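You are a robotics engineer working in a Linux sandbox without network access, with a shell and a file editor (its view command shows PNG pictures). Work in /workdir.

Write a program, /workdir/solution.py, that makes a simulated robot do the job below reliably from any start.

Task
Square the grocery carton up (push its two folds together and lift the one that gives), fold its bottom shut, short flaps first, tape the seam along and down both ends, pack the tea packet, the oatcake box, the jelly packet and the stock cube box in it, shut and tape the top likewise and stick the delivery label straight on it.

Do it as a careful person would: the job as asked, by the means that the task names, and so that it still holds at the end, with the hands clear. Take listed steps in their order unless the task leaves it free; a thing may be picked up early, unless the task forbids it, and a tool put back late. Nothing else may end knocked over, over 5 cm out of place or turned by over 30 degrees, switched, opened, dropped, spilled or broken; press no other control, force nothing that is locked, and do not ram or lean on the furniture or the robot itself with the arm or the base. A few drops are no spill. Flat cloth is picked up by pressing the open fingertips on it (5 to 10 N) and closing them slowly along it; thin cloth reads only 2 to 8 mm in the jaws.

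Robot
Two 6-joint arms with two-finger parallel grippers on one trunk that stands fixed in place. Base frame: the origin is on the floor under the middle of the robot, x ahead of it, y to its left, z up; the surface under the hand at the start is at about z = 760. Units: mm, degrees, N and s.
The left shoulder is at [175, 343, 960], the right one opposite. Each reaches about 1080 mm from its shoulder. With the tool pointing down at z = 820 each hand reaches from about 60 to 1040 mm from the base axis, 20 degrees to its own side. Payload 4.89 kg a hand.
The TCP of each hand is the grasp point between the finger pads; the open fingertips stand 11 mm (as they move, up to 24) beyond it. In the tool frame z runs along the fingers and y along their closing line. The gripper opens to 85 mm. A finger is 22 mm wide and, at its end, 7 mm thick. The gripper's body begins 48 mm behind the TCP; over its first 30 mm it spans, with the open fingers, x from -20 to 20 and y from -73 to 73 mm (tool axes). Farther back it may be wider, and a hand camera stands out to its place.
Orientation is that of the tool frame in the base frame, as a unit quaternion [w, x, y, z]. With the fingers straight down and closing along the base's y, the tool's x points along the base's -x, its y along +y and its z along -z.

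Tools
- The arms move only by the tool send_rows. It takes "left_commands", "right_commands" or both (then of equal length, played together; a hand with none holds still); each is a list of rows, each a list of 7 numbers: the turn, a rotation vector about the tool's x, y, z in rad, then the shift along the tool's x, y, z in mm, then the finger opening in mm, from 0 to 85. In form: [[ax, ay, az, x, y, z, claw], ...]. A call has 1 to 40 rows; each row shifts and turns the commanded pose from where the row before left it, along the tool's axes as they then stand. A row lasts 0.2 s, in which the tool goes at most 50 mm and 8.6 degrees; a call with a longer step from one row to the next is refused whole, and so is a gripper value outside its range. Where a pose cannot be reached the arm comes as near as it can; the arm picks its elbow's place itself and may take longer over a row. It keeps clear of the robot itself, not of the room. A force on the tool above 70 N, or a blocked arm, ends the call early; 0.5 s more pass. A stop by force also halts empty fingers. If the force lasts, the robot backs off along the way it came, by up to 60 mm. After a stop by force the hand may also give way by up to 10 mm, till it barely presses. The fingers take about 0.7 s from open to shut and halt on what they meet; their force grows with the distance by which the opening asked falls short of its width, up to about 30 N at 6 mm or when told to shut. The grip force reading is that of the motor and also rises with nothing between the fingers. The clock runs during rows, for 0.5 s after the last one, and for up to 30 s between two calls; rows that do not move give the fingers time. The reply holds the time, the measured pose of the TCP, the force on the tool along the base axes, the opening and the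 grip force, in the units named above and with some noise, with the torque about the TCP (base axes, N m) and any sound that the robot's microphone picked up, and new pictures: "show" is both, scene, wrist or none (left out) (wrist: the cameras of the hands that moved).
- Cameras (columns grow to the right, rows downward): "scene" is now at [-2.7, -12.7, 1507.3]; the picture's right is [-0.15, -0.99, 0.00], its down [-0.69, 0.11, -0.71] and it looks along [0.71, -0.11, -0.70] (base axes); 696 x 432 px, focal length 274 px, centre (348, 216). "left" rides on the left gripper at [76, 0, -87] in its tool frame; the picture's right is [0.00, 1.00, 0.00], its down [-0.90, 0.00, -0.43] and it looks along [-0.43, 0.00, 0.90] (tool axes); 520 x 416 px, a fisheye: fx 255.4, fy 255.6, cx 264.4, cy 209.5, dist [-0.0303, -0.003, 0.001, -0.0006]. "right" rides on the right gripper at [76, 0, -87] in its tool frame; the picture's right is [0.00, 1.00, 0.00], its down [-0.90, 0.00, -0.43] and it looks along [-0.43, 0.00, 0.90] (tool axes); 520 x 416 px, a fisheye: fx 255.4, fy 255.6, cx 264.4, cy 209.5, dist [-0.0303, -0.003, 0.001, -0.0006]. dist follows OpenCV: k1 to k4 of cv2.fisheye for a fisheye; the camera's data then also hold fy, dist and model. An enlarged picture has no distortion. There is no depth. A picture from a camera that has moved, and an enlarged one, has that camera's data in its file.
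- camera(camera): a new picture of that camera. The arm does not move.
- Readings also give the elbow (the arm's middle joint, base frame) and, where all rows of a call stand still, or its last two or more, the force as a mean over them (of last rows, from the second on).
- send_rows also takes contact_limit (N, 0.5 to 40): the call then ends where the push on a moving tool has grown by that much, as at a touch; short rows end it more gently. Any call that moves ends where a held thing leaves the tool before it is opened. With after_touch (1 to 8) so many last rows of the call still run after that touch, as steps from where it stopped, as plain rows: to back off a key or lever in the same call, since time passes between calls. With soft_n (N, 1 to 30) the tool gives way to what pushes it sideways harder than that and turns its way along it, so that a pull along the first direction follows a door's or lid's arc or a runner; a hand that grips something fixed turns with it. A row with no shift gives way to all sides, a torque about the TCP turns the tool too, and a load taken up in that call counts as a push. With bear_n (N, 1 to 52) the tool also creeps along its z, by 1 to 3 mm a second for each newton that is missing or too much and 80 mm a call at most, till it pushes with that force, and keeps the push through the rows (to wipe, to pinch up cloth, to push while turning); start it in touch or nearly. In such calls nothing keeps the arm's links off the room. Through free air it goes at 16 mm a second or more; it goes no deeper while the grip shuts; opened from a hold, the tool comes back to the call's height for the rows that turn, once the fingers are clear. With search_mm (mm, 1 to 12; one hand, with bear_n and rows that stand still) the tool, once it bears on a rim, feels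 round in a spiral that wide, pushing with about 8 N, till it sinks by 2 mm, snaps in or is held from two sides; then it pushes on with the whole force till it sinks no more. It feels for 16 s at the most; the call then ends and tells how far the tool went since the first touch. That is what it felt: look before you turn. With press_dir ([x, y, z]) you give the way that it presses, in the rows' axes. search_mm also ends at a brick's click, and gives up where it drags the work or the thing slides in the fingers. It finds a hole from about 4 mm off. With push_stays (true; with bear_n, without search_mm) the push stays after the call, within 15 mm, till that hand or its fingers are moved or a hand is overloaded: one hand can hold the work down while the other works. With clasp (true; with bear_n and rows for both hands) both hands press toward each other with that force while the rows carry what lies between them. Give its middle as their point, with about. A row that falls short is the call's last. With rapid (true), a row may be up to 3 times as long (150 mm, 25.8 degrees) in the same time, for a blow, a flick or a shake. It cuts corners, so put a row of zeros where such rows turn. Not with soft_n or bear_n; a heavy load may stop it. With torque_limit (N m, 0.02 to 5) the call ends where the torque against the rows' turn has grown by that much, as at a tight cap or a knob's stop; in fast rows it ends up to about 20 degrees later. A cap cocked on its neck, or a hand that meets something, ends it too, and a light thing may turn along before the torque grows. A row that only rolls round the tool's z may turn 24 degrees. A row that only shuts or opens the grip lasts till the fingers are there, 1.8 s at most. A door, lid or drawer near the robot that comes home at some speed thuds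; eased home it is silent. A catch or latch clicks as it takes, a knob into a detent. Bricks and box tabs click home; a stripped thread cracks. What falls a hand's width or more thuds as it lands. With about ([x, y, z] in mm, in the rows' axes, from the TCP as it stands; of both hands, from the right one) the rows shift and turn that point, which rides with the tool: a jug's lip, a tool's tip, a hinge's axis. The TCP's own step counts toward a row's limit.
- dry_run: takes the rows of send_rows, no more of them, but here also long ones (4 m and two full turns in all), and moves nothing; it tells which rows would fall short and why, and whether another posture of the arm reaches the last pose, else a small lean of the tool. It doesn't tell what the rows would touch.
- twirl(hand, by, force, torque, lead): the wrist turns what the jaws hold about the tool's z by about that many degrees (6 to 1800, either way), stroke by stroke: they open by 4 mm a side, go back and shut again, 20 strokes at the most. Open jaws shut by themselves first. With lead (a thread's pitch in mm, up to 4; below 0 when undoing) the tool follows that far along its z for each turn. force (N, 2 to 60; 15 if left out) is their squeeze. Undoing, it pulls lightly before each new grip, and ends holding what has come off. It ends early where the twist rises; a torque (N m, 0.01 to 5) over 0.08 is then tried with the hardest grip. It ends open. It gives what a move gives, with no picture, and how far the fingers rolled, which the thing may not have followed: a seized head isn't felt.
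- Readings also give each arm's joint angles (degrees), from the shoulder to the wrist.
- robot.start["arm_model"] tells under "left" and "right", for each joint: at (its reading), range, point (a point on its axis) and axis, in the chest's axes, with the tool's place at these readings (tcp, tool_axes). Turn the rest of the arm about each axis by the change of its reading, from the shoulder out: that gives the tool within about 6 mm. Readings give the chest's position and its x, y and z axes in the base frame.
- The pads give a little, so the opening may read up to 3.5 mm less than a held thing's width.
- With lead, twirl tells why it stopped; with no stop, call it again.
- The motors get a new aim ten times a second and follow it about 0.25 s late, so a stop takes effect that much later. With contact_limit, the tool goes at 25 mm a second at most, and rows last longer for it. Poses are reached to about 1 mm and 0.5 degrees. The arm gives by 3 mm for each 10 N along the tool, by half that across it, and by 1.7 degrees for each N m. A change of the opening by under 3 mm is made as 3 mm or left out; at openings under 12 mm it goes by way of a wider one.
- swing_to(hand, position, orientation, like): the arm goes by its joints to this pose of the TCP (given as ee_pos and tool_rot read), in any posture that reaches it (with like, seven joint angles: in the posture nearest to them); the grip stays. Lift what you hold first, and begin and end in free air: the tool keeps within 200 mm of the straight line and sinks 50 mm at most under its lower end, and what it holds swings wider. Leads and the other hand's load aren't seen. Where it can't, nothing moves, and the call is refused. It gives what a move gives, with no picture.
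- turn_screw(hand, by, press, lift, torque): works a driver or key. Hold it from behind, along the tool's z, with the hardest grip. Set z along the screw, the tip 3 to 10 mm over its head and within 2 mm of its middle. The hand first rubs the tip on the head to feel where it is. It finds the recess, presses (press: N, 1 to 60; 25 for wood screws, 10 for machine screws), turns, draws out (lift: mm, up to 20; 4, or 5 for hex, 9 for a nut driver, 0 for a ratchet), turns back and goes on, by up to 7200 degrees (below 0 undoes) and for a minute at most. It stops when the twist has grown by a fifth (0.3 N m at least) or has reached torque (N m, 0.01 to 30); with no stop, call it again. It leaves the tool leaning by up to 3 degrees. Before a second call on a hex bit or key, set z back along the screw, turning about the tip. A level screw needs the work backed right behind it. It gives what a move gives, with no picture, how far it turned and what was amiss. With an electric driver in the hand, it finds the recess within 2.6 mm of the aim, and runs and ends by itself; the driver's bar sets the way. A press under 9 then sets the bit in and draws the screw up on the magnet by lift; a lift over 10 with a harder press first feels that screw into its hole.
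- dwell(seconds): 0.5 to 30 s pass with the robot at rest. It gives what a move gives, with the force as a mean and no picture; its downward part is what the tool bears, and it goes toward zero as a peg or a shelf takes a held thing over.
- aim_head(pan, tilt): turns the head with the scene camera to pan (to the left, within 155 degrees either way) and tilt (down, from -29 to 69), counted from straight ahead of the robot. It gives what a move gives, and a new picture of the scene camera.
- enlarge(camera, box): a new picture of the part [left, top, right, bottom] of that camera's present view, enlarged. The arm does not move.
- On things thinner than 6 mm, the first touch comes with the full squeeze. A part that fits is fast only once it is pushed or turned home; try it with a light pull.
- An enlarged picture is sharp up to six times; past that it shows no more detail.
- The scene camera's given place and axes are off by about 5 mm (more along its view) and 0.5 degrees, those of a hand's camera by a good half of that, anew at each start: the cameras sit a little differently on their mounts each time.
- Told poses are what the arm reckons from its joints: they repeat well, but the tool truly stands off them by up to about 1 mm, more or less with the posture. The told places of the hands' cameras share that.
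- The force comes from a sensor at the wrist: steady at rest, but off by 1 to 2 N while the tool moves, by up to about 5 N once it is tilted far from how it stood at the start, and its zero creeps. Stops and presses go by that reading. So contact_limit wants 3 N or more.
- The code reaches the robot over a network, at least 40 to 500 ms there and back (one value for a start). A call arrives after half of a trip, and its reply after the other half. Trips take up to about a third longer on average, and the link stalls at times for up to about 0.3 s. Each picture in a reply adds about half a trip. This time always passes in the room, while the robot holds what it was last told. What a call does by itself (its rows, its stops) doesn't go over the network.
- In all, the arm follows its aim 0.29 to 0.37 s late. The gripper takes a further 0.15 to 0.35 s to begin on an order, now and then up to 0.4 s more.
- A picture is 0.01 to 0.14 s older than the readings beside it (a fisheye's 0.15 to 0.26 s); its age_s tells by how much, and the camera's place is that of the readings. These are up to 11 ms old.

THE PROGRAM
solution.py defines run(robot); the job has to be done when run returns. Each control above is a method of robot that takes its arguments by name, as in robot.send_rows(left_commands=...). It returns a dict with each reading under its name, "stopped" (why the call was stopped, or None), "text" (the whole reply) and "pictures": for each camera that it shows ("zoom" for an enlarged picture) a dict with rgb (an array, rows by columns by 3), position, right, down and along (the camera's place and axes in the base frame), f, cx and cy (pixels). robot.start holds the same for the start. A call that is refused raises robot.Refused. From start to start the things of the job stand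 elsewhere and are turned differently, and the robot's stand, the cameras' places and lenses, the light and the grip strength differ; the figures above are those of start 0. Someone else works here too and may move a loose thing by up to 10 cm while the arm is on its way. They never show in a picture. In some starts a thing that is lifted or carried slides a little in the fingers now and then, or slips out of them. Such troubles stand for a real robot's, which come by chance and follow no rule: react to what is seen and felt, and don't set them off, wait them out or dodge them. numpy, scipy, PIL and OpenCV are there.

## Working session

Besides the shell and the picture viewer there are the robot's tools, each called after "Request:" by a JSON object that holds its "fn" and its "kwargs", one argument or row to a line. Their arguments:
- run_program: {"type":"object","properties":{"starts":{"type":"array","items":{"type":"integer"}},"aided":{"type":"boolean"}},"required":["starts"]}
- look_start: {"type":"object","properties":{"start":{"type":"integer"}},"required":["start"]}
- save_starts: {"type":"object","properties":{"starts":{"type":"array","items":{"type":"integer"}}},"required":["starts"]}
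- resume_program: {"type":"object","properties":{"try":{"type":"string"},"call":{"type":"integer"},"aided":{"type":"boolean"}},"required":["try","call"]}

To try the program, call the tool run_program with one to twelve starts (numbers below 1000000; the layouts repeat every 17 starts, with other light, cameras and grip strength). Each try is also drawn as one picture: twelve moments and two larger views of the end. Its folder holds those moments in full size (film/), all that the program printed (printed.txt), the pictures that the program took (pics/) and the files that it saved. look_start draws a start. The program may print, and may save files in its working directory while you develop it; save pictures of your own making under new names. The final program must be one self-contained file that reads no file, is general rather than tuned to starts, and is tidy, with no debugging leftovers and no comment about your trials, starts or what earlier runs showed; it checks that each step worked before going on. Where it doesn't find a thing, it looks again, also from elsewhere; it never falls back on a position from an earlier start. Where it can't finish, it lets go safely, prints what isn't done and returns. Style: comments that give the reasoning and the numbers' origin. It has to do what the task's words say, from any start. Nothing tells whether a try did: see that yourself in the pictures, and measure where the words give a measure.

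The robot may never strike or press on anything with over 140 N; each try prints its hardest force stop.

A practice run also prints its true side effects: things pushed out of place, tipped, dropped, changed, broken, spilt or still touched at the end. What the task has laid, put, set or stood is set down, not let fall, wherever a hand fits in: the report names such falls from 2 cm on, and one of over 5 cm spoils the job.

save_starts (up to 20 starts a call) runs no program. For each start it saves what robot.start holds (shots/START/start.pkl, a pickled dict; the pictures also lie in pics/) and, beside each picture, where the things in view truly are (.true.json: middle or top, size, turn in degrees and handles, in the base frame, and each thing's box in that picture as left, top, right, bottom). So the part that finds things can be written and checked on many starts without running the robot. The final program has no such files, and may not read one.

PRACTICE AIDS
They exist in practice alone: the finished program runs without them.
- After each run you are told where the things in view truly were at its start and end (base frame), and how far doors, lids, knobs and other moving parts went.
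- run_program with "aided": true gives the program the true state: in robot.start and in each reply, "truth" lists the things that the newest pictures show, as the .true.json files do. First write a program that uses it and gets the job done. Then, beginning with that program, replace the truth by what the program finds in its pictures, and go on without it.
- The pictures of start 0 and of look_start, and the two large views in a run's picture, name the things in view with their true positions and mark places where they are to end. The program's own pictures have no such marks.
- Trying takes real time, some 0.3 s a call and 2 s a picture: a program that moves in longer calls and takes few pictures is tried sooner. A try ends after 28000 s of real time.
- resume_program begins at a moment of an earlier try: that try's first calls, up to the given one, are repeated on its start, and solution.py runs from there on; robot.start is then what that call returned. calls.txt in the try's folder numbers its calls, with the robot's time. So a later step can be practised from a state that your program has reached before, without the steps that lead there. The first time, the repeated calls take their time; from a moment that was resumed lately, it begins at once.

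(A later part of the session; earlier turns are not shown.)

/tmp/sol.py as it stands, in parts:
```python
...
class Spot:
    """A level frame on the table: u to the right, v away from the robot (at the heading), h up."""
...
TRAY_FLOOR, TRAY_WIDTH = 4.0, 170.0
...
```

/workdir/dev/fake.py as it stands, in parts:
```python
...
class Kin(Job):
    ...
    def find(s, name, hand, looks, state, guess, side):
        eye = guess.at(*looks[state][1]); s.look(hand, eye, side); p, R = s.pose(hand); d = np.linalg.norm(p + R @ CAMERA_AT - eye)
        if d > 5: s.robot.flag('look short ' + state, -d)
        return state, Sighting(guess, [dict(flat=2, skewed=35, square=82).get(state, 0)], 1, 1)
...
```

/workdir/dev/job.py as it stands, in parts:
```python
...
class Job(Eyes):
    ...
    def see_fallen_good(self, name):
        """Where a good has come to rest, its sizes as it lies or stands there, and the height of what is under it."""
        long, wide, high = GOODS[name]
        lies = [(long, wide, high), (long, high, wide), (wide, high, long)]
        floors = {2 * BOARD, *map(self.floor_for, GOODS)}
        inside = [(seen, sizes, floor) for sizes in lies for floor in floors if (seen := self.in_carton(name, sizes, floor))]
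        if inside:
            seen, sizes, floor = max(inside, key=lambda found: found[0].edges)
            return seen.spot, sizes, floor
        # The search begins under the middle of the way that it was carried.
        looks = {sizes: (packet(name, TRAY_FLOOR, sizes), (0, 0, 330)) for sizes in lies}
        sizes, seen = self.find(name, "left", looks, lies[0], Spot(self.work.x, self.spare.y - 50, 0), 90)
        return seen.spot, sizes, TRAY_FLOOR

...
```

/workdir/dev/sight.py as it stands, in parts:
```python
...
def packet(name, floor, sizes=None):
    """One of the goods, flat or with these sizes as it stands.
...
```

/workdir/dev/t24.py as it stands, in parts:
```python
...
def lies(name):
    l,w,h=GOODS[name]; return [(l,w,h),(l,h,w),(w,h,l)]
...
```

```bash
cd /workdir; grep -E "DROP|LIE|FALLEN|PRINT" runs/084*/log.txt | cut -c1-200
```

```text
   LIE (718.9, 245.7, 0.0 deg) true ([719.0, 247.0, 784.0], -91.0, 0)
PRINT tea packet packed [719.0, 11.0, 787.0]
   LIE (797.7, 241.8, -5.0 deg) true ([798.0, 243.0, 784.0], -95.0, 0)
PRINT oatcake box packed [719.0, 11.0, 827.0]
   LIE (876.4, 238.6, -2.0 deg) true ([877.0, 239.0, 778.0], -92.0, 0)
   DROP jelly packet in
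   FALLEN ((716.3, -97.0, -0.2 deg), (85, 54, 28), 7.0) true ([716.0, -96.0, 781.0], -90.0, 0)
   LIE (714.6, 245.0, 0.0 deg) true ([715.0, 246.0, 778.0], -90.0, 0)
PRINT jelly packet packed [719.0, -96.0, 781.0]
   LIE (959.7, 234.2, -5.7 deg) true ([959.0, 235.0, 777.0], -96.0, 0)
   DROP stock cube box end
   FALLEN ((751.4, 264.3, -90.1 deg), (48, 26, 75), 4.0) true ([751.0, 265.0, 801.0], 141.0, 90)
   LIE (711.6, 244.6, -2.6 deg) true ([712.0, 245.0, 777.0], 87.0, 180)
   DROP stock cube box side
   FALLEN ((789.8, 243.5, -31.9 deg), (75, 48, 26), 4.0) true ([790.0, 244.0, 777.0], 58.0, 180)
   LIE (789.8, 243.5, -31.0 deg) true ([790.0, 244.0, 777.0], 58.0, 180)
   DROP stock cube box back
   FALLEN ((637.7, 260.9, 95.8 deg), (75, 26, 48), 4.0) true ([637.0, 262.0, 784.0], -174.0, 90)
   LIE (716.1, 246.1, 0.0 deg) true ([716.0, 247.0, 777.0], 90.0, 180)
   DROP stock cube box beside
   FALLEN ((728.1, 124.8, 71.5 deg), (75, 48, 26), 4.0) true None
   LIE (714.9, 246.8, 0.9 deg) true ([715.0, 248.0, 777.0], 91.0, 180)
   DROP stock cube box in
   FALLEN ((719.5, -96.0, 0.6 deg), (75, 48, 26), 35.0) true ([719.0, -96.0, 808.0], 90.0, 180)
   LIE (714.2, 244.6, -1.7 deg) true ([714.0, 246.0, 777.0], 89.0, 180)
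PRINT stock cube box packed [718.0, -97.0, 808.0]
```

```bash
cd /workdir/dev; python3 - <<'E'
s=open('job.py').read()
s=s.replace('''        sizes, seen = self.find(name, "left", looks, lies[0], Spot(self.work.x, self.spare.y - 50, 0), 90)
''','''        midway = Spot((self.work.x + self.spots[name].x) / 2, self.spare.y - 50, 0)
        sizes, seen = self.find(name, "left", looks, lies[0], midway, 90)
''')
s=s.replace('''        # The search begins under the middle of the way that it was carried.
        looks = {sizes: (packet(name, TRAY_FLOOR, sizes), (0, 0, 330)) for sizes in lies}
''','''        looks = {sizes: (packet(name, TRAY_FLOOR, sizes), (0, 0, 330)) for sizes in lies}
        # The search begins under the middle of the way that it was carried.
''')
open('job.py','w').write(s)
E
cat fake.py | head -70; cat mk.sh; for n in 0 1 7 9; do python3 fake.py $n 2>&1 | tail -3; done
```

```text
import sys, pickle, json, glob, collections
src = ''.join(open('/workdir/dev/' + f).read() for f in ('core.py', 'sizes.py', 'sight.py', 'eyes.py', 'job.py', 'dbg.py')); exec(compile(src, 'sol', 'exec'))
open('/tmp/sol.py', 'w').write(src)
def seg(a, b, r, name): return [(a + (b - a) * t, r, name) for t in np.linspace(0, 1, max(2, int(np.linalg.norm(b - a) / 20)))]
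def body(A, q, op):
    p, R, P, _ = A.forward(q); z = R[:, 2]; wc = p - 242 * z
    lat = unit(P[4] - P[3]); d5 = unit(wc - P[4])
    s = seg(P[2], P[3], 40, 'fore') + seg(P[3] - lat * 15, P[4], 42, 'w1') + seg(P[4] - d5 * 15, wc, 42, 'w2') + seg(wc - z * 15, p - 135 * z, 39, 'w3')
    s += seg(P[2] - lat * 10, P[2] + lat * 135, 60, 'elbow')
    s += seg(P[1], P[2] + lat * 135, 48, 'upper') + seg(P[0], P[1], 62, 'shoulder')
    th = 46 * (1 - op / 85); ey, ez = 30.6 + 31.5 * cos(th) + 3.8 * sin(th), -86 + 31.5 * sin(th) - 3.8 * cos(th)
    dy, dz = ey + 6.1 * cos(th) - 47.1 * sin(th), ez + 6.1 * sin(th) + 47.1 * cos(th)
    for sy in (-1, 1):
        for sx in (-1, 1):
            s += [(p + R @ vec(sx * 8, sy * ey, ez), 8, 'knuckle'), (p + R @ vec(sx * 8, sy * dy, dz), 8, 'knuckle'), (p + R @ vec(sx * 8, sy * (dy + ey) / 2, (dz + ez) / 2), 8, 'knuckle'), (p + R @ vec(sx * 12, sy * 35, -90), 8, 'palm')]
        s += [(p + R @ vec(0, sy * (op / 2 + 5), -5), 8, 'finger')]
    for zz in (-98, -110): s += [(p + R @ vec(84, 0, zz), 14, 'cam'), (p + R @ vec(-42, 0, zz), 13, 'block')]
    return s, p, R
def arr(b): return np.array([x[0] for x in b]), np.array([x[1] for x in b], float)
def gap(a, b):
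    (Pa, ra), (Pb, rb) = arr(a), arr(b)
    D = np.linalg.norm(Pa[:, None] - Pb[None], axis=2) - ra[:, None] - rb[None]
    i, j = np.unravel_index(D.argmin(), D.shape); return D[i, j], a[i][2] + '-' + b[j][2]
def boxgap(b, spot, size, h0=0):
    P, r = arr(b); L = (P - spot.at(0, 0, h0 + size[2] / 2)) @ spot.axes
    D = np.linalg.norm(np.maximum(np.abs(L) - np.array(size) / 2, 0), axis=1) - r; i = D.argmin(); return D[i], b[i][2]
def gunbody(o, RG):
    s = seg(o + RG @ vec(-285, 33, 0), o + RG @ vec(-165, 33, 0), 17, 'handle') + [(o + RG @ vec(0, 0, c), 13, 'roller') for c in (-14, 14)]
    return s + [(o + RG @ vec(-106 + 42 * cos(a), 60 + 42 * sin(a), c), 13, 'roll') for a in range(0, 360, 30) for c in (-14, 14)]
class Fake:
    class Refused(Exception): pass
    def __init__(s, n):
        s.start = pickle.load(open(f'/workdir/shots/{n}/start.pkl', 'rb')); s.A = {h: Arm(s.start, h) for h in HANDS}
        s.q = {h: s.A[h].at.copy() for h in HANDS}; s.p = {h: s.A[h].forward(s.q[h])[:2] for h in HANDS}; s.op = dict(left=85, right=85); s.T = {}
        for f in glob.glob(f'/workdir/shots/{n}/pics/*.true.json'):
            for t in json.load(open(f))['things']: s.T[t['name']] = t
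        t = s.T['tea packet']['centre']; s.dx = 70 * (t[0] > 680); s.dy = 70 * (t[1] > 290)
        s.T.setdefault('red tape gun', dict(centre=[758, -327], handles=[[664, -344]], yaw=-1))
        s.bad = collections.OrderedDict(); s.calls = s.rows = 0; s.start = {**s.start, **s.reply()}
    def reply(s, stopped=None):
        r = dict(t=0, stopped=stopped, text='', pictures=dict(left=None, right=None))
        for h in HANDS:
            x, y, z, w = Rotation.from_matrix(s.p[h][1]).as_quat(); q = s.q[h]
            r.update({h + '_ee_pos': s.p[h][0], h + '_tool_rot': [w, x, y, z], h + '_ft_force': [0, 0, 0], h + '_joint angles': [q[0], q[1], 0, *q[2:]]})
            r[h + '_width'] = s.op[h] + 3 * bool(re.search('pack|pick', getattr(s, 'who', ''))) or (22 if 'gun' in getattr(s, 'who', '') else 3.6)
        return r
    def camera(s, camera): return s.reply()
    def flag(s, kind, val, what=''):
        k = (s.step, s.who, kind)
        if k not in s.bad or val < s.bad[k][0]: s.bad[k] = (val, what)
    def send_rows(s, left_commands=None, right_commands=None, contact_limit=None, **kw):
        s.who = caller(); C = {h: c for h, c in zip(HANDS, (left_commands, right_commands)) if c}; n = len(next(iter(C.values()))); s.calls += 1
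        stop = None
        if contact_limit and contact_limit <= 7:
            d = np.linalg.norm(next(iter(C.values()))[0][3:6])
            if n < 40 and 'label' not in s.who: n -= int((8 if 'clasp' in s.who or 'pack' in s.who else 4) / d + 0.5); stop = 'touch'
        for i in range(n):
            s.rows += 1
            for h, c in C.items():
                r = c[i]; p, R = s.p[h]
                assert np.linalg.norm(r[3:6]) <= 50 and np.linalg.norm(r[:3]) <= math.radians(8.6)
                s.p[h] = p + R @ np.array(r[3:6]), R @ Rotation.from_rotvec(r[:3]).as_matrix(); s.op[h] = r[6]
                q = s.A[h].follow(s.p[h], s.q[h])
                if q is None: s.flag(h + ' UNREACHABLE', -1, fmt(s.p[h][0])); continue
                if np.abs(q - s.q[h]).max() > 25: s.flag(h + ' jump', -np.abs(q - s.q[h]).max(), fmt(q))
                s.q[h] = q; m = np.minimum(q - s.A[h].range[:, 0], s.A[h].range[:, 1] - q)
                if q[2] < 28: s.flag(h + ' elbow', q[2])
                m[2] = 99
                if m.min() < 3: s.flag(h + ' limit', m.min(), fmt(q))
                if min(abs(q[4]), 180 - abs(q[4])) < 20: s.flag(h + ' singular', abs(q[4]))
#!/bin/bash
# usage: mk.sh file...   -> solution.py
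cd /workdir/dev; cat "$@" > ../solution.py; python3 -m py_compile ../solution.py
grip:290<take_gun:1336                     right handle           12 knuckle [0]
take_gun:1344<tape:1449                    right table             8 roll [0]
touch:295<put_back:979                     right table            -2 roll [0]
grip:290<take_gun:1336                     right handle           11 knuckle [1]
take_gun:1344<tape:1449                    right table             8 roll [1]
touch:295<put_back:979                     right table            -2 roll [1]
touch:295<pick:1555                        left elbow             25  [7]
grip:290<pick:1558                         left elbow             28  [7]
pick:1565<pack:1616                        left elbow             27  [7]
touch:295<pick:1555                        left elbow             14  [9]
grip:290<pick:1558                         left elbow             18  [9]
pick:1565<pack:1616                        left elbow             16  [9]
```

```bash
cd /workdir/dev; for n in 0 9; do python3 fake.py $n 2>&1 | cut -c1-150; done | grep -vE "table|handle" | head -40; ./mk.sh core.py sizes.py sight.py eyes.py job.py main.py; cd ..; python3 -m pyflakes solution.py 2>&1 | head; awk '{ if (length($0)>m) m=length($0) } END {print "max line", m, NR}' solution.py; grep -nE "open\(|pickle|truth|log\(|/workdir|start [0-9]|run [0-9]|trial|TODO" solution.py; mkdir -p dev/old/v9; cp dev/{core,sizes,sight,eyes,job,main}.py dev/old/v9/; cp solution.py dev/old/v9/solution.py; ls runs | sed 's/.*start//' | sort -un | tr '\n' ' '
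```

```text
0 calls 397 rows 5017 work (698.5, -40.0, 30.0 deg)
scan:104<survey:987                        left elbow             27  [0]
scan:104<survey:991                        right elbow            27  [0]
touch:295<open_tube:1030                   right gun2              7 knuckle [0]
touch:295<open_tube:1034                   right gun2              7 knuckle [0]
open_tube:1052<<module>:132                left goods             11 cam [0]
open_tube:1059<<module>:132                left goods             11 cam [0]
see_carton:823<<module>:132                left elbow             27  [0]
rest:769<overbend:1079                     left elbow             27  [0]
9 calls 390 rows 4931 work (742.0, -40.0, 30.0 deg)
scan:104<survey:987                        left elbow             27  [9]
scan:104<survey:991                        right elbow            27  [9]
see_carton:823<<module>:132                look short flat       -15  [9]
see_carton:823<<module>:132                look short skewed     -60  [9]
fold_flaps:1275<<module>:132               right elbow            27  [9]
see_carton:823<is_packed:122               left elbow             21  [9]
pick:1554<pack:1616                        left elbow             13  [9]
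touch:295<pick:1555                        left elbow             14  [9]
grip:290<pick:1558                         left elbow             18  [9]
pick:1565<pack:1616                        left elbow             16  [9]
python3.13: No module named pyflakes
max line 140 1707
0 1 2 3 4 5 6 7 8 9 10 11 12 13 14 15 16 17 18 19 21 22 24 29 31 1012 2013 3022 4011 5001 5004 5006 5008 5009 5011 5013 5014 20401 20402 20407 20412 20414 34006 34008 34009 68000 68004 68005 68011 68015 70006 123463 170003 170010 255007 255009 255014 425002 425016 456794 510013 765008 765013 850016 987654 
```

Request:
{"fn": "run_program", "kwargs": {
  "starts": [119017,153001,187053,221122,289193,323228,391297,493366,527401,629471,697506,799543],
  "aided": false
}}

```text
start 119017: the program ran to its end; ended at 1557 s after 533 calls; force stops 0; side effects: none; picture: runs/085_start119017/film.png
truly, at the start (base frame, mm): grocery carton middle [750.0, 15.0, 762.0], turned -96.0 degrees; tea packet middle [640.0, 247.0, 784.0], turned -88.0 degrees; grocery carton inside top [706.0, 20.0, 848.0], turned -96.0 degrees; oatcake box middle [719.0, 247.0, 784.0], turned -92.0 degrees; jelly packet middle [798.0, 246.0, 778.0], turned -89.0 degrees; stock cube box middle [877.0, 246.0, 777.0], turned -93.0 degrees; delivery label middle [674.0, -557.0, 835.0], turned -94.0 degrees; grocery tray middle [758.0, 247.0, 766.0], turned -90.0 degrees; grocery carton back bottom flap middle [640.0, -145.0, 772.0], turned to 0.0 degrees (shut 90.0, open 0.0); grocery carton back wall middle [734.0, -154.0, 772.0], turned to 178.0 degrees (shut 90.0, open 0.0); red tape gun middle [758.0, -397.0, 789.0], turned -1.0 degrees; grocery carton left bottom flap middle [664.0, 59.0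, 769.0], turned to 0.0 degrees (shut 90.0, open 0.0); grocery carton left wall middle [754.0, 50.0, 769.0], turned to 2.0 degrees (shut 90.0, open 0.0); grocery carton back top flap middle [827.0, -163.0, 772.0], turned to 0.0 degrees (shut 90.0, open 0.0); grocery carton front bottom flap middle [657.0, 24.0, 762.0], turned to 0.0 degrees (shut 90.0, open 0.0); label feeder middle [700.0, -559.0, 797.0], turned -94.0 degrees
truly, at the end (base frame, mm): grocery carton middle [776.0, 3.0, 812.0], turned -60.0 degrees; delivery label middle [662.0, -66.0, 865.0], turned 31.0 degrees; label feeder middle [700.0, -559.0, 797.0], turned -94.0 degrees; red tape gun middle [759.0, -399.0, 789.0], turned -1.0 degrees; grocery carton right top flap middle [740.0, -111.0, 859.0], turned to 89.9 degrees (shut 90.0, open 0.0); grocery tray middle [758.0, 247.0, 766.0], turned -90.0 degrees; grocery carton back top flap middle [665.0, -65.0, 863.0], turned to 90.1 degrees (shut 90.0, open 0.0); grocery carton back wall middle [627.0, -87.0, 812.0], turned to 91.4 degrees (shut 90.0, open 0.0); grocery carton right wall middle [762.0, -148.0, 812.0], turned to 88.6 degrees (shut 90.0, open 0.0)
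truly, parts that move: grocery carton back bottom flap turns from 90 (shut) to 0 (open) degrees: 0 at the start, -0.1 to 90.3 on the way, 90 at the end; grocery carton back wall turns from 90 (shut) to 0 (open) degrees: 178 at the start, 45 to 178 on the way, 91.4 at the end; grocery carton left bottom flap turns from 90 (shut) to 0 (open) degrees: 0 at the start, -0.6 to 97.4 on the way, 89.7 at the end; grocery carton left wall turns from 90 (shut) to 0 (open) degrees: 2 at the start, 2 to 135 on the way, 88.6 at the end; grocery carton back top flap turns from 90 (shut) to 0 (open) degrees: 0 at the start, -0.2 to 90.3 on the way, 90.1 at the end; grocery carton front bottom flap turns from 90 (shut) to 0 (open) degrees: 0 at the start, 0 to 90.3 on the way, 90 at the end; grocery carton left top flap turns from 90 (shut) to 0 (open) degrees: 0 at the start, 0 to 95.9 on the way, 89.9 at the end; grocery carton front top flap turns from 90 (shut) to 0 (open) degrees: 0 at the start, 0 to 90.3 on the way, 90.2 at the end
The carton is packed, taped and labelled.

start 153001: the program ran to its end; ended at 1607 s after 568 calls; force stops 0; side effects: none; picture: runs/085_start153001/film.png
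truly, at the start (base frame, mm): grocery carton middle [742.0, 72.0, 762.0], turned -91.0 degrees; tea packet middle [644.0, 321.0, 784.0], turned -89.0 degrees; grocery carton inside top [698.0, 73.0, 848.0], turned -91.0 degrees; oatcake box middle [723.0, 319.0, 784.0], turned -93.0 degrees; jelly packet middle [802.0, 317.0, 778.0], turned -90.0 degrees; stock cube box middle [881.0, 316.0, 777.0], turned -94.0 degrees; delivery label middle [796.0, -514.0, 835.0], turned -86.0 degrees; grocery carton back bottom flap middle [646.0, -97.0, 772.0], turned to 0.0 degrees (shut 90.0, open 0.0); grocery tray middle [762.0, 318.0, 766.0], turned -91.0 degrees; grocery carton back wall middle [740.0, -98.0, 772.0], turned to 178.0 degrees (shut 90.0, open 0.0); grocery carton front bottom flap middle [648.0, 73.0, 762.0], turned to 0.0 degrees (shut 90.0, open 0.0); grocery carton left bottom flap middle [653.0, 108.0, 769.0], turned to 0.0 degrees (shut 90.0, open 0.0); grocery carton back top flap middle [834.0, -99.0, 772.0], turned to 0.0 degrees (shut 90.0, open 0.0); grocery carton left wall middle [743.0, 107.0, 769.0], turned to 2.0 degrees (shut 90.0, open 0.0); red tape gun middle [758.0, -326.0, 789.0], turned -1.0 degrees; grocery carton front top flap middle [836.0, 71.0, 762.0], turned to 0.0 degrees (shut 90.0, open 0.0)
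truly, at the end (base frame, mm): grocery carton middle [779.0, 3.0, 812.0], turned -60.0 degrees; delivery label middle [665.0, -65.0, 865.0], turned 31.0 degrees; red tape gun middle [758.0, -326.0, 789.0], turned 3.0 degrees; grocery tray middle [762.0, 318.0, 766.0], turned -91.0 degrees; label feeder middle [822.0, -513.0, 797.0], turned -86.0 degrees; grocery carton right top flap middle [744.0, -109.0, 859.0], turned to 89.9 degrees (shut 90.0, open 0.0); grocery carton back top flap middle [667.0, -63.0, 863.0], turned to 90.1 degrees (shut 90.0, open 0.0); grocery carton back wall middle [629.0, -85.0, 812.0], turned to 90.2 degrees (shut 90.0, open 0.0); grocery carton right wall middle [765.0, -147.0, 812.0], turned to 89.8 degrees (shut 90.0, open 0.0)
truly, parts that move: grocery carton back bottom flap turns from 90 (shut) to 0 (open) degrees: 0 at the start, -0.6 to 90.3 on the way, 90 at the end; grocery carton back wall turns from 90 (shut) to 0 (open) degrees: 178 at the start, 45 to 178 on the way, 90.2 at the end; grocery carton front bottom flap turns from 90 (shut) to 0 (open) degrees: 0 at the start, 0 to 90.3 on the way, 90 at the end; grocery carton left bottom flap turns from 90 (shut) to 0 (open) degrees: 0 at the start, -0.5 to 95.7 on the way, 89.7 at the end; grocery carton back top flap turns from 90 (shut) to 0 (open) degrees: 0 at the start, 0 to 90.3 on the way, 90.1 at the end; grocery carton left wall turns from 90 (shut) to 0 (open) degrees: 2 at the start, 2 to 135 on the way, 89.8 at the end; grocery carton front top flap turns from 90 (shut) to 0 (open) degrees: 0 at the start, -0.6 to 90.3 on the way, 90.2 at the end; grocery carton left top flap turns from 90 (shut) to 0 (open) degrees: 0 at the start, 0 to 96.7 on the way,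 89.9 at the end
Trouble: the tape gun has turned too far in the fingers
The carton is packed, taped and labelled.

start 187053: the program ran to its end; ended at 1550 s after 521 calls; force stops 0; side effects: none; picture: runs/085_start187053/film.png
truly, at the start (base frame, mm): grocery carton middle [748.0, 61.0, 762.0], turned -99.0 degrees; tea packet middle [637.0, 320.0, 784.0], turned -89.0 degrees; grocery carton inside top [704.0, 68.0, 848.0], turned -99.0 degrees; oatcake box middle [716.0, 319.0, 784.0], turned -93.0 degrees; jelly packet middle [795.0, 318.0, 778.0], turned -90.0 degrees; stock cube box middle [874.0, 317.0, 777.0], turned -94.0 degrees; delivery label middle [794.0, -493.0, 835.0], turned -94.0 degrees; grocery carton back bottom flap middle [628.0, -92.0, 772.0], turned to 0.0 degrees (shut 90.0, open 0.0); grocery carton back wall middle [720.0, -107.0, 772.0], turned to 178.0 degrees (shut 90.0, open 0.0); grocery tray middle [755.0, 318.0, 766.0], turned -91.0 degrees; grocery carton back top flap middle [813.0, -122.0, 772.0], turned to 0.0 degrees (shut 90.0, open 0.0); red tape gun middle [758.0, -327.0, 789.0], turned -1.0 degrees; grocery carton front bottom flap middle [655.0, 76.0, 762.0], turned to 0.0 degrees (shut 90.0, open 0.0); grocery carton left bottom flap middle [665.0, 110.0, 769.0], turned to 0.0 degrees (shut 90.0, open 0.0); grocery carton left wall middle [753.0, 95.0, 769.0], turned to 2.0 degrees (shut 90.0, open 0.0); grocery carton front top flap middle [840.0, 46.0, 762.0], turned to 0.0 degrees (shut 90.0, open 0.0)
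truly, at the end (base frame, mm): grocery carton middle [770.0, 1.0, 812.0], turned -60.0 degrees; delivery label middle [655.0, -65.0, 865.0], turned 31.0 degrees; red tape gun middle [756.0, -324.0, 789.0], turned 3.0 degrees; grocery tray middle [755.0, 318.0, 766.0], turned -91.0 degrees; label feeder middle [820.0, -495.0, 797.0], turned -94.0 degrees; grocery carton right top flap middle [734.0, -111.0, 859.0], turned to 89.9 degrees (shut 90.0, open 0.0); grocery carton back top flap middle [658.0, -65.0, 863.0], turned to 90.1 degrees (shut 90.0, open 0.0); grocery carton right wall middle [755.0, -148.0, 812.0], turned to 89.2 degrees (shut 90.0, open 0.0); grocery carton back wall middle [620.0, -86.0, 812.0], turned to 90.8 degrees (shut 90.0, open 0.0); grocery carton left wall middle [635.0, 63.0, 812.0], turned to 89.2 degrees (shut 90.0, open 0.0)
truly, parts that move: grocery carton back bottom flap turns from 90 (shut) to 0 (open) degrees: 0 at the start, 0 to 90.3 on the way, 90 at the end; grocery carton back wall turns from 90 (shut) to 0 (open) degrees: 178 at the start, 45 to 178 on the way, 90.8 at the end; grocery carton back top flap turns from 90 (shut) to 0 (open) degrees: 0 at the start, -0.1 to 90.3 on the way, 90.1 at the end; grocery carton front bottom flap turns from 90 (shut) to 0 (open) degrees: 0 at the start, 0 to 90.3 on the way, 90 at the end; grocery carton left bottom flap turns from 90 (shut) to 0 (open) degrees: 0 at the start, -0.2 to 96.3 on the way, 89.7 at the end; grocery carton left wall turns from 90 (shut) to 0 (open) degrees: 2 at the start, 2 to 135 on the way, 89.2 at the end; grocery carton front top flap turns from 90 (shut) to 0 (open) degrees: 0 at the start, 0 to 90.3 on the way, 90.2 at the end; grocery carton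 left top flap turns from 90 (shut) to 0 (open) degrees: 0 at the start, 0 to 95.8 on the way, 89.9 at the end
The carton is packed, taped and labelled.

start 221122: the program ran to its end; ended at 1455 s after 511 calls; force stops 0; side effects: none; picture: runs/085_start221122/film.png
truly, at the start (base frame, mm): grocery carton middle [742.0, 72.0, 762.0], turned -91.0 degrees; tea packet middle [637.0, 320.0, 784.0], turned -89.0 degrees; grocery carton inside top [698.0, 72.0, 848.0], turned -91.0 degrees; oatcake box middle [716.0, 319.0, 784.0], turned -93.0 degrees; jelly packet middle [795.0, 318.0, 778.0], turned -90.0 degrees; stock cube box middle [874.0, 317.0, 777.0], turned -94.0 degrees; delivery label middle [739.0, -523.0, 835.0], turned -89.0 degrees; grocery tray middle [755.0, 318.0, 766.0], turned -91.0 degrees; grocery carton back bottom flap middle [646.0, -97.0, 772.0], turned to 0.0 degrees (shut 90.0, open 0.0); grocery carton back wall middle [740.0, -98.0, 772.0], turned to 178.0 degrees (shut 90.0, open 0.0); grocery carton left bottom flap middle [653.0, 108.0, 769.0], turned to 0.0 degrees (shut 90.0, open 0.0); grocery carton left wall middle [743.0, 107.0, 769.0], turned to 2.0 degrees (shut 90.0, open 0.0); grocery carton front bottom flap middle [648.0, 73.0, 762.0], turned to 0.0 degrees (shut 90.0, open 0.0); red tape gun middle [758.0, -327.0, 789.0], turned -1.0 degrees; grocery carton back top flap middle [834.0, -99.0, 772.0], turned to 0.0 degrees (shut 90.0, open 0.0)
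truly, at the end (base frame, mm): grocery carton middle [773.0, 3.0, 812.0], turned -61.0 degrees; delivery label middle [658.0, -65.0, 865.0], turned 30.0 degrees; label feeder middle [765.0, -523.0, 797.0], turned -89.0 degrees; red tape gun middle [756.0, -325.0, 789.0], turned 3.0 degrees; grocery tray middle [755.0, 318.0, 766.0], turned -91.0 degrees; grocery carton right top flap middle [735.0, -110.0, 859.0], turned to 89.9 degrees (shut 90.0, open 0.0); grocery carton back top flap middle [661.0, -64.0, 863.0], turned to 90.1 degrees (shut 90.0, open 0.0); grocery carton right wall middle [757.0, -147.0, 812.0], turned to 88.6 degrees (shut 90.0, open 0.0); grocery carton back wall middle [623.0, -85.0, 812.0], turned to 91.4 degrees (shut 90.0, open 0.0); grocery carton left wall middle [638.0, 65.0, 812.0], turned to 88.6 degrees (shut 90.0, open 0.0)
truly, parts that move: grocery carton back bottom flap turns from 90 (shut) to 0 (open) degrees: 0 at the start, 0 to 90.3 on the way, 90 at the end; grocery carton back wall turns from 90 (shut) to 0 (open) degrees: 178 at the start, 45 to 178 on the way, 91.4 at the end; grocery carton left bottom flap turns from 90 (shut) to 0 (open) degrees: 0 at the start, -0.4 to 96.3 on the way, 89.7 at the end; grocery carton left wall turns from 90 (shut) to 0 (open) degrees: 2 at the start, 2 to 135 on the way, 88.6 at the end; grocery carton front bottom flap turns from 90 (shut) to 0 (open) degrees: 0 at the start, 0 to 90.3 on the way, 90 at the end; grocery carton back top flap turns from 90 (shut) to 0 (open) degrees: 0 at the start, -0.1 to 90.3 on the way, 90.1 at the end; grocery carton left top flap turns from 90 (shut) to 0 (open) degrees: 0 at the start, 0 to 94.8 on the way, 89.9 at the end; grocery carton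 front top flap turns from 90 (shut) to 0 (open) degrees: 0 at the start, 0 to 90.3 on the way, 90.2 at the end
The carton is packed, taped and labelled.

start 289193: the program ran to its end; ended at 1613 s after 551 calls; force stops 0; side effects: none; picture: runs/085_start289193/film.png
truly, at the start (base frame, mm): tea packet middle [651.0, 322.0, 784.0], turned -91.0 degrees; grocery carton inside top [698.0, 72.0, 848.0], turned -91.0 degrees; oatcake box middle [730.0, 318.0, 784.0], turned -95.0 degrees; jelly packet middle [809.0, 315.0, 778.0], turned -92.0 degrees; stock cube box middle [888.0, 311.0, 777.0], turned -96.0 degrees; delivery label middle [718.0, -482.0, 835.0], turned -85.0 degrees; grocery carton back bottom flap middle [646.0, -97.0, 772.0], turned to 0.0 degrees (shut 90.0, open 0.0); grocery carton back wall middle [740.0, -98.0, 772.0], turned to 178.0 degrees (shut 90.0, open 0.0); grocery carton front bottom flap middle [648.0, 73.0, 762.0], turned to 0.0 degrees (shut 90.0, open 0.0); grocery tray middle [770.0, 317.0, 766.0], turned -93.0 degrees; grocery carton left bottom flap middle [653.0, 108.0, 769.0], turned to 0.0 degrees (shut 90.0, open 0.0); grocery carton back top flap middle [834.0, -99.0, 772.0], turned to 0.0 degrees (shut 90.0, open 0.0); red tape gun middle [758.0, -327.0, 789.0], turned -1.0 degrees; grocery carton left wall middle [743.0, 107.0, 769.0], turned to 2.0 degrees (shut 90.0, open 0.0)
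truly, at the end (base frame, mm): grocery carton middle [787.0, 2.0, 812.0], turned -61.0 degrees; delivery label middle [672.0, -66.0, 865.0], turned 30.0 degrees; label feeder middle [743.0, -480.0, 797.0], turned -85.0 degrees; red tape gun middle [757.0, -323.0, 789.0], turned 3.0 degrees; grocery tray middle [770.0, 317.0, 766.0], turned -93.0 degrees; grocery carton right top flap middle [749.0, -111.0, 859.0], turned to 90.0 degrees (shut 90.0, open 0.0); grocery carton back top flap middle [675.0, -65.0, 863.0], turned to 90.1 degrees (shut 90.0, open 0.0); grocery carton back wall middle [637.0, -86.0, 812.0], turned to 91.4 degrees (shut 90.0, open 0.0); grocery carton right wall middle [771.0, -148.0, 812.0], turned to 88.6 degrees (shut 90.0, open 0.0)
truly, parts that move: grocery carton back bottom flap turns from 90 (shut) to 0 (open) degrees: 0 at the start, -0.3 to 90.3 on the way, 90 at the end; grocery carton back wall turns from 90 (shut) to 0 (open) degrees: 178 at the start, 45 to 178 on the way, 91.4 at the end; grocery carton front bottom flap turns from 90 (shut) to 0 (open) degrees: 0 at the start, 0 to 90.3 on the way, 90 at the end; grocery carton left bottom flap turns from 90 (shut) to 0 (open) degrees: 0 at the start, -0.3 to 98 on the way, 89.7 at the end; grocery carton back top flap turns from 90 (shut) to 0 (open) degrees: 0 at the start, 0 to 90.3 on the way, 90.1 at the end; grocery carton left wall turns from 90 (shut) to 0 (open) degrees: 2 at the start, 2 to 135 on the way, 88.6 at the end; grocery carton left top flap turns from 90 (shut) to 0 (open) degrees: 0 at the start, 0 to 97 on the way, 90 at the end; grocery carton front top flap turns from 90 (shut) to 0 (open) degrees: 0 at the start, 0 to 90.3 on the way, 90.2 at the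 end
Trouble: the tea packet slipped out of the fingers
The carton is packed, taped and labelled.

start 323228: the program ran to its end; ended at 1603 s after 518 calls; force stops 0; side effects: none; picture: runs/085_start323228/film.png
truly, at the start (base frame, mm): tea packet middle [707.0, 249.0, 784.0], turned -89.0 degrees; grocery carton inside top [760.0, -19.0, 848.0], turned -100.0 degrees; oatcake box middle [786.0, 248.0, 784.0], turned -93.0 degrees; jelly packet middle [865.0, 247.0, 778.0], turned -90.0 degrees; stock cube box middle [944.0, 246.0, 777.0], turned -94.0 degrees; delivery label middle [846.0, -570.0, 835.0], turned -90.0 degrees; grocery carton back bottom flap middle [683.0, -178.0, 772.0], turned to 0.0 degrees (shut 90.0, open 0.0); grocery tray middle [826.0, 247.0, 766.0], turned -91.0 degrees; grocery carton back wall middle [776.0, -194.0, 772.0], turned to 178.0 degrees (shut 90.0, open 0.0); grocery carton front bottom flap middle [712.0, -11.0, 762.0], turned to 0.0 degrees (shut 90.0, open 0.0); grocery carton left bottom flap middle [722.0, 23.0, 769.0], turned to 0.0 degrees (shut 90.0, open 0.0); grocery carton left wall middle [810.0, 8.0, 769.0], turned to 2.0 degrees (shut 90.0, open 0.0); grocery carton back top flap middle [868.0, -210.0, 772.0], turned to 0.0 degrees (shut 90.0, open 0.0)
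truly, at the end (base frame, mm): grocery carton middle [819.0, 4.0, 812.0], turned -60.0 degrees; delivery label middle [705.0, -64.0, 865.0], turned 30.0 degrees; red tape gun middle [828.0, -398.0, 789.0], turned -2.0 degrees; grocery carton back top flap middle [707.0, -63.0, 863.0], turned to 90.1 degrees (shut 90.0, open 0.0); grocery carton right top flap middle [783.0, -109.0, 859.0], turned to 89.9 degrees (shut 90.0, open 0.0); grocery carton back wall middle [670.0, -85.0, 812.0], turned to 91.3 degrees (shut 90.0, open 0.0)
truly, parts that move: grocery carton back bottom flap turns from 90 (shut) to 0 (open) degrees: 0 at the start, 0 to 90.3 on the way, 90 at the end; grocery carton back wall turns from 90 (shut) to 0 (open) degrees: 178 at the start, 45 to 178 on the way, 91.3 at the end; grocery carton front bottom flap turns from 90 (shut) to 0 (open) degrees: 0 at the start, 0 to 90.3 on the way, 90 at the end; grocery carton left bottom flap turns from 90 (shut) to 0 (open) degrees: 0 at the start, -0.3 to 95.5 on the way, 89.7 at the end; grocery carton left wall turns from 90 (shut) to 0 (open) degrees: 2 at the start, 2 to 135 on the way, 88.7 at the end; grocery carton back top flap turns from 90 (shut) to 0 (open) degrees: 0 at the start, 0 to 90.3 on the way, 90.1 at the end; grocery carton left top flap turns from 90 (shut) to 0 (open) degrees: 0 at the start, 0 to 95.3 on the way, 89.9 at the end; grocery carton front top flap turns from 90 (shut) to 0 (open) degrees: 0 at the start, 0 to 90.3 on the way, 90.2 at the end
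The carton is packed, taped and labelled.

start 391297: the program ran to its end; ended at 1362 s after 477 calls; force stops 0; side effects: gb gun is still touched; picture: runs/085_start391297/film.png
truly, at the start (base frame, mm): tea packet middle [707.0, 249.0, 784.0], turned -89.0 degrees; grocery carton inside top [768.0, 2.0, 848.0], turned -91.0 degrees; oatcake box middle [786.0, 248.0, 784.0], turned -93.0 degrees; jelly packet middle [865.0, 247.0, 778.0], turned -90.0 degrees; stock cube box middle [944.0, 246.0, 777.0], turned -94.0 degrees; delivery label middle [869.0, -570.0, 835.0], turned -86.0 degrees; grocery carton back bottom flap middle [717.0, -168.0, 772.0], turned to 0.0 degrees (shut 90.0, open 0.0); grocery carton back wall middle [811.0, -169.0, 772.0], turned to 178.0 degrees (shut 90.0, open 0.0); grocery carton front bottom flap middle [719.0, 2.0, 762.0], turned to 0.0 degrees (shut 90.0, open 0.0); grocery carton left bottom flap middle [723.0, 37.0, 769.0], turned to 0.0 degrees (shut 90.0, open 0.0); grocery tray middle [826.0, 247.0, 766.0], turned -91.0 degrees
truly, at the end (base frame, mm): grocery carton middle [815.0, 8.0, 812.0], turned -61.0 degrees; oatcake box middle [718.0, 8.0, 827.0], turned 119.0 degrees; jelly packet middle [772.0, -90.0, 781.0], turned -60.0 degrees; stock cube box middle [774.0, -90.0, 808.0], turned -60.0 degrees; delivery label middle [869.0, -570.0, 835.0], turned -86.0 degrees; red tape gun middle [824.0, -398.0, 946.0], turned 0.0 degrees; label feeder middle [895.0, -568.0, 797.0], turned -86.0 degrees; grocery carton right wall middle [800.0, -143.0, 812.0], turned to 88.6 degrees (shut 90.0, open 0.0); grocery carton right top flap middle [778.0, -106.0, 860.0], turned to 88.5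 degrees (shut 90.0, open 0.0); grocery carton back top flap middle [696.0, -64.0, 889.0], turned to 52.5 degrees (shut 90.0, open 0.0); grocery carton back wall middle [666.0, -81.0, 812.0], turned to 91.4 degrees (shut 90.0, open 0.0); grocery carton front top flap middle [786.0, -9.0, 889.0], turned to 52.3 degrees (shut 90.0, open 0.0); grocery carton back bottom flap middle [704.0, -60.0, 762.0], turned to 90.0 degrees (shut 90.0, open 0.0)
truly, parts that move: grocery carton back bottom flap turns from 90 (shut) to 0 (open) degrees: 0 at the start, -0.1 to 90.3 on the way, 90 at the end; grocery carton back wall turns from 90 (shut) to 0 (open) degrees: 178 at the start, 45 to 178 on the way, 91.4 at the end; grocery carton front bottom flap turns from 90 (shut) to 0 (open) degrees: 0 at the start, 0 to 90.3 on the way, 90 at the end; grocery carton left bottom flap turns from 90 (shut) to 0 (open) degrees: 0 at the start, 0 to 96.6 on the way, 89.7 at the end; grocery carton left wall turns from 90 (shut) to 0 (open) degrees: 2 at the start, 2 to 135 on the way, 88.6 at the end; grocery carton left top flap turns from 90 (shut) to 0 (open) degrees: 0 at the start, 0 to 95.3 on the way, 88.5 at the end; grocery carton front top flap turns from 90 (shut) to 0 (open) degrees: 0 at the start, 0 to 90.3 on the way, 52.3 at the end; grocery carton back top flap turns from 90 (shut) to 0 (open) degrees: 0 at the start, 0 to 90.3 on the way, 52.5 at the end
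Trouble: the tape gun has turned too far in the fingers
Trouble: the tape gun does not show in the hand
Trouble: the tape gun does not show in the hand
Trouble: the tape gun does not show in the hand
Trouble: the tape gun does not show in the hand
Trouble: the tape gun does not show in the hand
Trouble: the tape gun does not show in the hand
Trouble: the tape gun does not show in the hand
Trouble: the tape gun does not show in the hand
Trouble: the tape gun does not show in the hand
Not done: tape the top, stick the label on, put the tape gun back

start 493366: the program ran to its end; ended at 1666 s after 525 calls; force stops 0; side effects: none; picture: runs/085_start493366/film.png
truly, at the start (base frame, mm): grocery carton middle [804.0, -19.0, 762.0], turned -97.0 degrees; tea packet middle [719.0, 246.0, 784.0], turned -91.0 degrees; grocery carton inside top [759.0, -14.0, 848.0], turned -97.0 degrees; oatcake box middle [798.0, 243.0, 784.0], turned -95.0 degrees; jelly packet middle [877.0, 239.0, 778.0], turned -92.0 degrees; stock cube box middle [956.0, 235.0, 777.0], turned -96.0 degrees; delivery label middle [811.0, -553.0, 835.0], turned -96.0 degrees; grocery carton back bottom flap middle [689.0, -176.0, 772.0], turned to 0.0 degrees (shut 90.0, open 0.0); grocery carton front bottom flap middle [711.0, -8.0, 762.0], turned to 0.0 degrees (shut 90.0, open 0.0); grocery carton back wall middle [782.0, -188.0, 772.0], turned to 178.0 degrees (shut 90.0, open 0.0); grocery tray middle [837.0, 241.0, 766.0], turned -93.0 degrees; grocery carton left bottom flap middle [719.0, 27.0, 769.0], turned to 0.0 degrees (shut 90.0, open 0.0); grocery carton left wall middle [808.0, 15.0, 769.0], turned to 2.0 degrees (shut 90.0, open 0.0); grocery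 carton back top flap middle [876.0, -200.0, 772.0], turned to 0.0 degrees (shut 90.0, open 0.0)
truly, at the end (base frame, mm): grocery carton middle [819.0, 3.0, 812.0], turned -61.0 degrees; delivery label middle [705.0, -64.0, 865.0], turned 29.0 degrees; red tape gun middle [828.0, -400.0, 789.0], turned -1.0 degrees; grocery carton back top flap middle [707.0, -63.0, 863.0], turned to 90.1 degrees (shut 90.0, open 0.0); grocery carton right top flap middle [782.0, -110.0, 859.0], turned to 90.0 degrees (shut 90.0, open 0.0); grocery carton back wall middle [669.0, -84.0, 812.0], turned to 91.0 degrees (shut 90.0, open 0.0); label feeder middle [837.0, -556.0, 797.0], turned -96.0 degrees
truly, parts that move: grocery carton back bottom flap turns from 90 (shut) to 0 (open) degrees: 0 at the start, -0.5 to 90.3 on the way, 90 at the end; grocery carton front bottom flap turns from 90 (shut) to 0 (open) degrees: 0 at the start, 0 to 90.3 on the way, 90 at the end; grocery carton back wall turns from 90 (shut) to 0 (open) degrees: 178 at the start, 45 to 178 on the way, 91 at the end; grocery carton left bottom flap turns from 90 (shut) to 0 (open) degrees: 0 at the start, -0.7 to 95.5 on the way, 89.7 at the end; grocery carton left wall turns from 90 (shut) to 0 (open) degrees: 2 at the start, 2 to 135 on the way, 89 at the end; grocery carton back top flap turns from 90 (shut) to 0 (open) degrees: 0 at the start, 0 to 90.3 on the way, 90.1 at the end; grocery carton left top flap turns from 90 (shut) to 0 (open) degrees: 0 at the start, 0 to 95.6 on the way, 90 at the end; grocery carton front top flap turns from 90 (shut) to 0 (open) degrees: 0 at the start, -0.3 to 90.3 on the way, 90.2 at the end
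The carton is packed, taped and labelled.

start 527401: the program ran to its end; ended at 1503 s after 521 calls; force stops 0; side effects: none; picture: runs/085_start527401/film.png
truly, at the start (base frame, mm): tea packet middle [637.0, 320.0, 784.0], turned -89.0 degrees; grocery carton inside top [703.0, 94.0, 848.0], turned -99.0 degrees; oatcake box middle [716.0, 319.0, 784.0], turned -93.0 degrees; jelly packet middle [795.0, 318.0, 778.0], turned -90.0 degrees; stock cube box middle [874.0, 317.0, 777.0], turned -94.0 degrees; delivery label middle [709.0, -488.0, 835.0], turned -90.0 degrees; grocery carton back bottom flap middle [628.0, -66.0, 772.0], turned to 0.0 degrees (shut 90.0, open 0.0); grocery carton back wall middle [720.0, -80.0, 772.0], turned to 178.0 degrees (shut 90.0, open 0.0); grocery tray middle [755.0, 318.0, 766.0], turned -91.0 degrees; grocery carton back top flap middle [813.0, -95.0, 772.0], turned to 0.0 degrees (shut 90.0, open 0.0); grocery carton front bottom flap middle [654.0, 102.0, 762.0], turned to 0.0 degrees (shut 90.0, open 0.0); grocery carton left bottom flap middle [663.0, 136.0, 769.0], turned to 0.0 degrees (shut 90.0, open 0.0); red tape gun middle [758.0, -327.0, 789.0], turned -1.0 degrees; grocery carton left wall middle [752.0, 122.0, 769.0], turned to 2.0 degrees (shut 90.0, open 0.0); grocery carton front top flap middle [839.0, 73.0, 762.0], turned to 0.0 degrees (shut 90.0, open 0.0); grocery carton left top flap middle [841.0, 108.0, 769.0], turned to 0.0 degrees (shut 90.0, open 0.0)
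truly, at the end (base frame, mm): grocery carton middle [766.0, 2.0, 812.0], turned -61.0 degrees; delivery label middle [651.0, -65.0, 865.0], turned 30.0 degrees; label feeder middle [735.0, -488.0, 797.0], turned -90.0 degrees; red tape gun middle [757.0, -328.0, 789.0], turned 3.0 degrees; grocery tray middle [755.0, 318.0, 766.0], turned -91.0 degrees; grocery carton right top flap middle [728.0, -111.0, 859.0], turned to 89.9 degrees (shut 90.0, open 0.0); grocery carton back top flap middle [654.0, -65.0, 863.0], turned to 90.1 degrees (shut 90.0, open 0.0); grocery carton right wall middle [750.0, -148.0, 812.0], turned to 88.8 degrees (shut 90.0, open 0.0); grocery carton back wall middle [616.0, -86.0, 812.0], turned to 91.2 degrees (shut 90.0, open 0.0); grocery carton left wall middle [631.0, 65.0, 812.0], turned to 88.8 degrees (shut 90.0, open 0.0)
truly, parts that move: grocery carton back bottom flap turns from 90 (shut) to 0 (open) degrees: 0 at the start, 0 to 90.3 on the way, 90 at the end; grocery carton back wall turns from 90 (shut) to 0 (open) degrees: 178 at the start, 45 to 178 on the way, 91.2 at the end; grocery carton back top flap turns from 90 (shut) to 0 (open) degrees: 0 at the start, 0 to 90.3 on the way, 90.1 at the end; grocery carton front bottom flap turns from 90 (shut) to 0 (open) degrees: 0 at the start, 0 to 90.3 on the way, 90 at the end; grocery carton left bottom flap turns from 90 (shut) to 0 (open) degrees: 0 at the start, -0.4 to 96.5 on the way, 89.7 at the end; grocery carton left wall turns from 90 (shut) to 0 (open) degrees: 2 at the start, 2 to 135 on the way, 88.8 at the end; grocery carton front top flap turns from 90 (shut) to 0 (open) degrees: 0 at the start, 0 to 90.3 on the way, 90.2 at the end; grocery carton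 left top flap turns from 90 (shut) to 0 (open) degrees: 0 at the start, 0 to 96.6 on the way, 89.9 at the end
The carton is packed, taped and labelled.

start 629471: the program ran to its end; ended at 1583 s after 513 calls; force stops 0; side effects: none; picture: runs/085_start629471/film.png
truly, at the start (base frame, mm): grocery carton middle [742.0, 1.0, 762.0], turned -91.0 degrees; tea packet middle [637.0, 249.0, 784.0], turned -89.0 degrees; grocery carton inside top [698.0, 2.0, 848.0], turned -91.0 degrees; oatcake box middle [716.0, 248.0, 784.0], turned -93.0 degrees; jelly packet middle [795.0, 247.0, 778.0], turned -90.0 degrees; stock cube box middle [874.0, 246.0, 777.0], turned -94.0 degrees; delivery label middle [709.0, -581.0, 835.0], turned -89.0 degrees; grocery carton back bottom flap middle [646.0, -168.0, 772.0], turned to 0.0 degrees (shut 90.0, open 0.0); grocery tray middle [755.0, 247.0, 766.0], turned -91.0 degrees; grocery carton back wall middle [740.0, -169.0, 772.0], turned to 178.0 degrees (shut 90.0, open 0.0); grocery carton front bottom flap middle [648.0, 2.0, 762.0], turned to 0.0 degrees (shut 90.0, open 0.0); grocery carton left bottom flap middle [653.0, 37.0, 769.0], turned to 0.0 degrees (shut 90.0, open 0.0); red tape gun middle [758.0, -397.0, 789.0], turned -1.0 degrees; grocery carton back top flap middle [834.0, -170.0, 772.0], turned to 0.0 degrees (shut 90.0, open 0.0); grocery carton left wall middle [743.0, 36.0, 769.0], turned to 2.0 degrees (shut 90.0, open 0.0)
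truly, at the end (base frame, mm): grocery carton middle [770.0, 3.0, 812.0], turned -60.0 degrees; delivery label middle [657.0, -65.0, 865.0], turned 31.0 degrees; red tape gun middle [759.0, -401.0, 789.0], turned -2.0 degrees; label feeder middle [735.0, -580.0, 797.0], turned -89.0 degrees; grocery carton right top flap middle [734.0, -110.0, 859.0], turned to 89.9 degrees (shut 90.0, open 0.0); grocery tray middle [755.0, 247.0, 766.0], turned -91.0 degrees; grocery carton back top flap middle [659.0, -65.0, 863.0], turned to 90.1 degrees (shut 90.0, open 0.0); grocery carton right wall middle [756.0, -147.0, 812.0], turned to 88.7 degrees (shut 90.0, open 0.0); grocery carton back wall middle [621.0, -86.0, 812.0], turned to 91.3 degrees (shut 90.0, open 0.0); grocery carton left wall middle [635.0, 64.0, 812.0], turned to 88.7 degrees (shut 90.0, open 0.0)
truly, parts that move: grocery carton back bottom flap turns from 90 (shut) to 0 (open) degrees: 0 at the start, -0.2 to 90.3 on the way, 90 at the end; grocery carton back wall turns from 90 (shut) to 0 (open) degrees: 178 at the start, 45 to 178 on the way, 91.3 at the end; grocery carton front bottom flap turns from 90 (shut) to 0 (open) degrees: 0 at the start, 0 to 90.3 on the way, 90 at the end; grocery carton left bottom flap turns from 90 (shut) to 0 (open) degrees: 0 at the start, -0.8 to 97.3 on the way, 89.7 at the end; grocery carton back top flap turns from 90 (shut) to 0 (open) degrees: 0 at the start, 0 to 90.3 on the way, 90.1 at the end; grocery carton left wall turns from 90 (shut) to 0 (open) degrees: 2 at the start, 2 to 135 on the way, 88.7 at the end; grocery carton left top flap turns from 90 (shut) to 0 (open) degrees: 0 at the start, 0 to 95.6 on the way, 89.9 at the end; grocery carton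 front top flap turns from 90 (shut) to 0 (open) degrees: 0 at the start, 0 to 90.3 on the way, 90.2 at the end
The carton is packed, taped and labelled.

start 697506: the program ran to its end; ended at 1533 s after 518 calls; force stops 0; side effects: none; picture: runs/085_start697506/film.png
truly, at the start (base frame, mm): grocery carton middle [745.0, 53.0, 762.0], turned -101.0 degrees; tea packet middle [652.0, 318.0, 784.0], turned -89.0 degrees; grocery carton inside top [701.0, 62.0, 848.0], turned -101.0 degrees; oatcake box middle [731.0, 317.0, 784.0], turned -93.0 degrees; jelly packet middle [810.0, 316.0, 778.0], turned -90.0 degrees; stock cube box middle [889.0, 315.0, 777.0], turned -94.0 degrees; delivery label middle [716.0, -493.0, 835.0], turned -89.0 degrees; grocery carton back bottom flap middle [621.0, -96.0, 772.0], turned to 0.0 degrees (shut 90.0, open 0.0); grocery carton back wall middle [713.0, -113.0, 772.0], turned to 178.0 degrees (shut 90.0, open 0.0); grocery carton front bottom flap middle [653.0, 71.0, 762.0], turned to 0.0 degrees (shut 90.0, open 0.0); grocery carton left bottom flap middle [663.0, 105.0, 769.0], turned to 0.0 degrees (shut 90.0, open 0.0); grocery tray middle [771.0, 317.0, 766.0], turned -91.0 degrees; grocery carton back top flap middle [805.0, -131.0, 772.0], turned to 0.0 degrees (shut 90.0, open 0.0); grocery carton left wall middle [752.0, 88.0, 769.0], turned to 2.0 degrees (shut 90.0, open 0.0); red tape gun middle [758.0, -326.0, 789.0], turned -1.0 degrees; grocery carton front top flap middle [837.0, 36.0, 762.0], turned to 0.0 degrees (shut 90.0, open 0.0)
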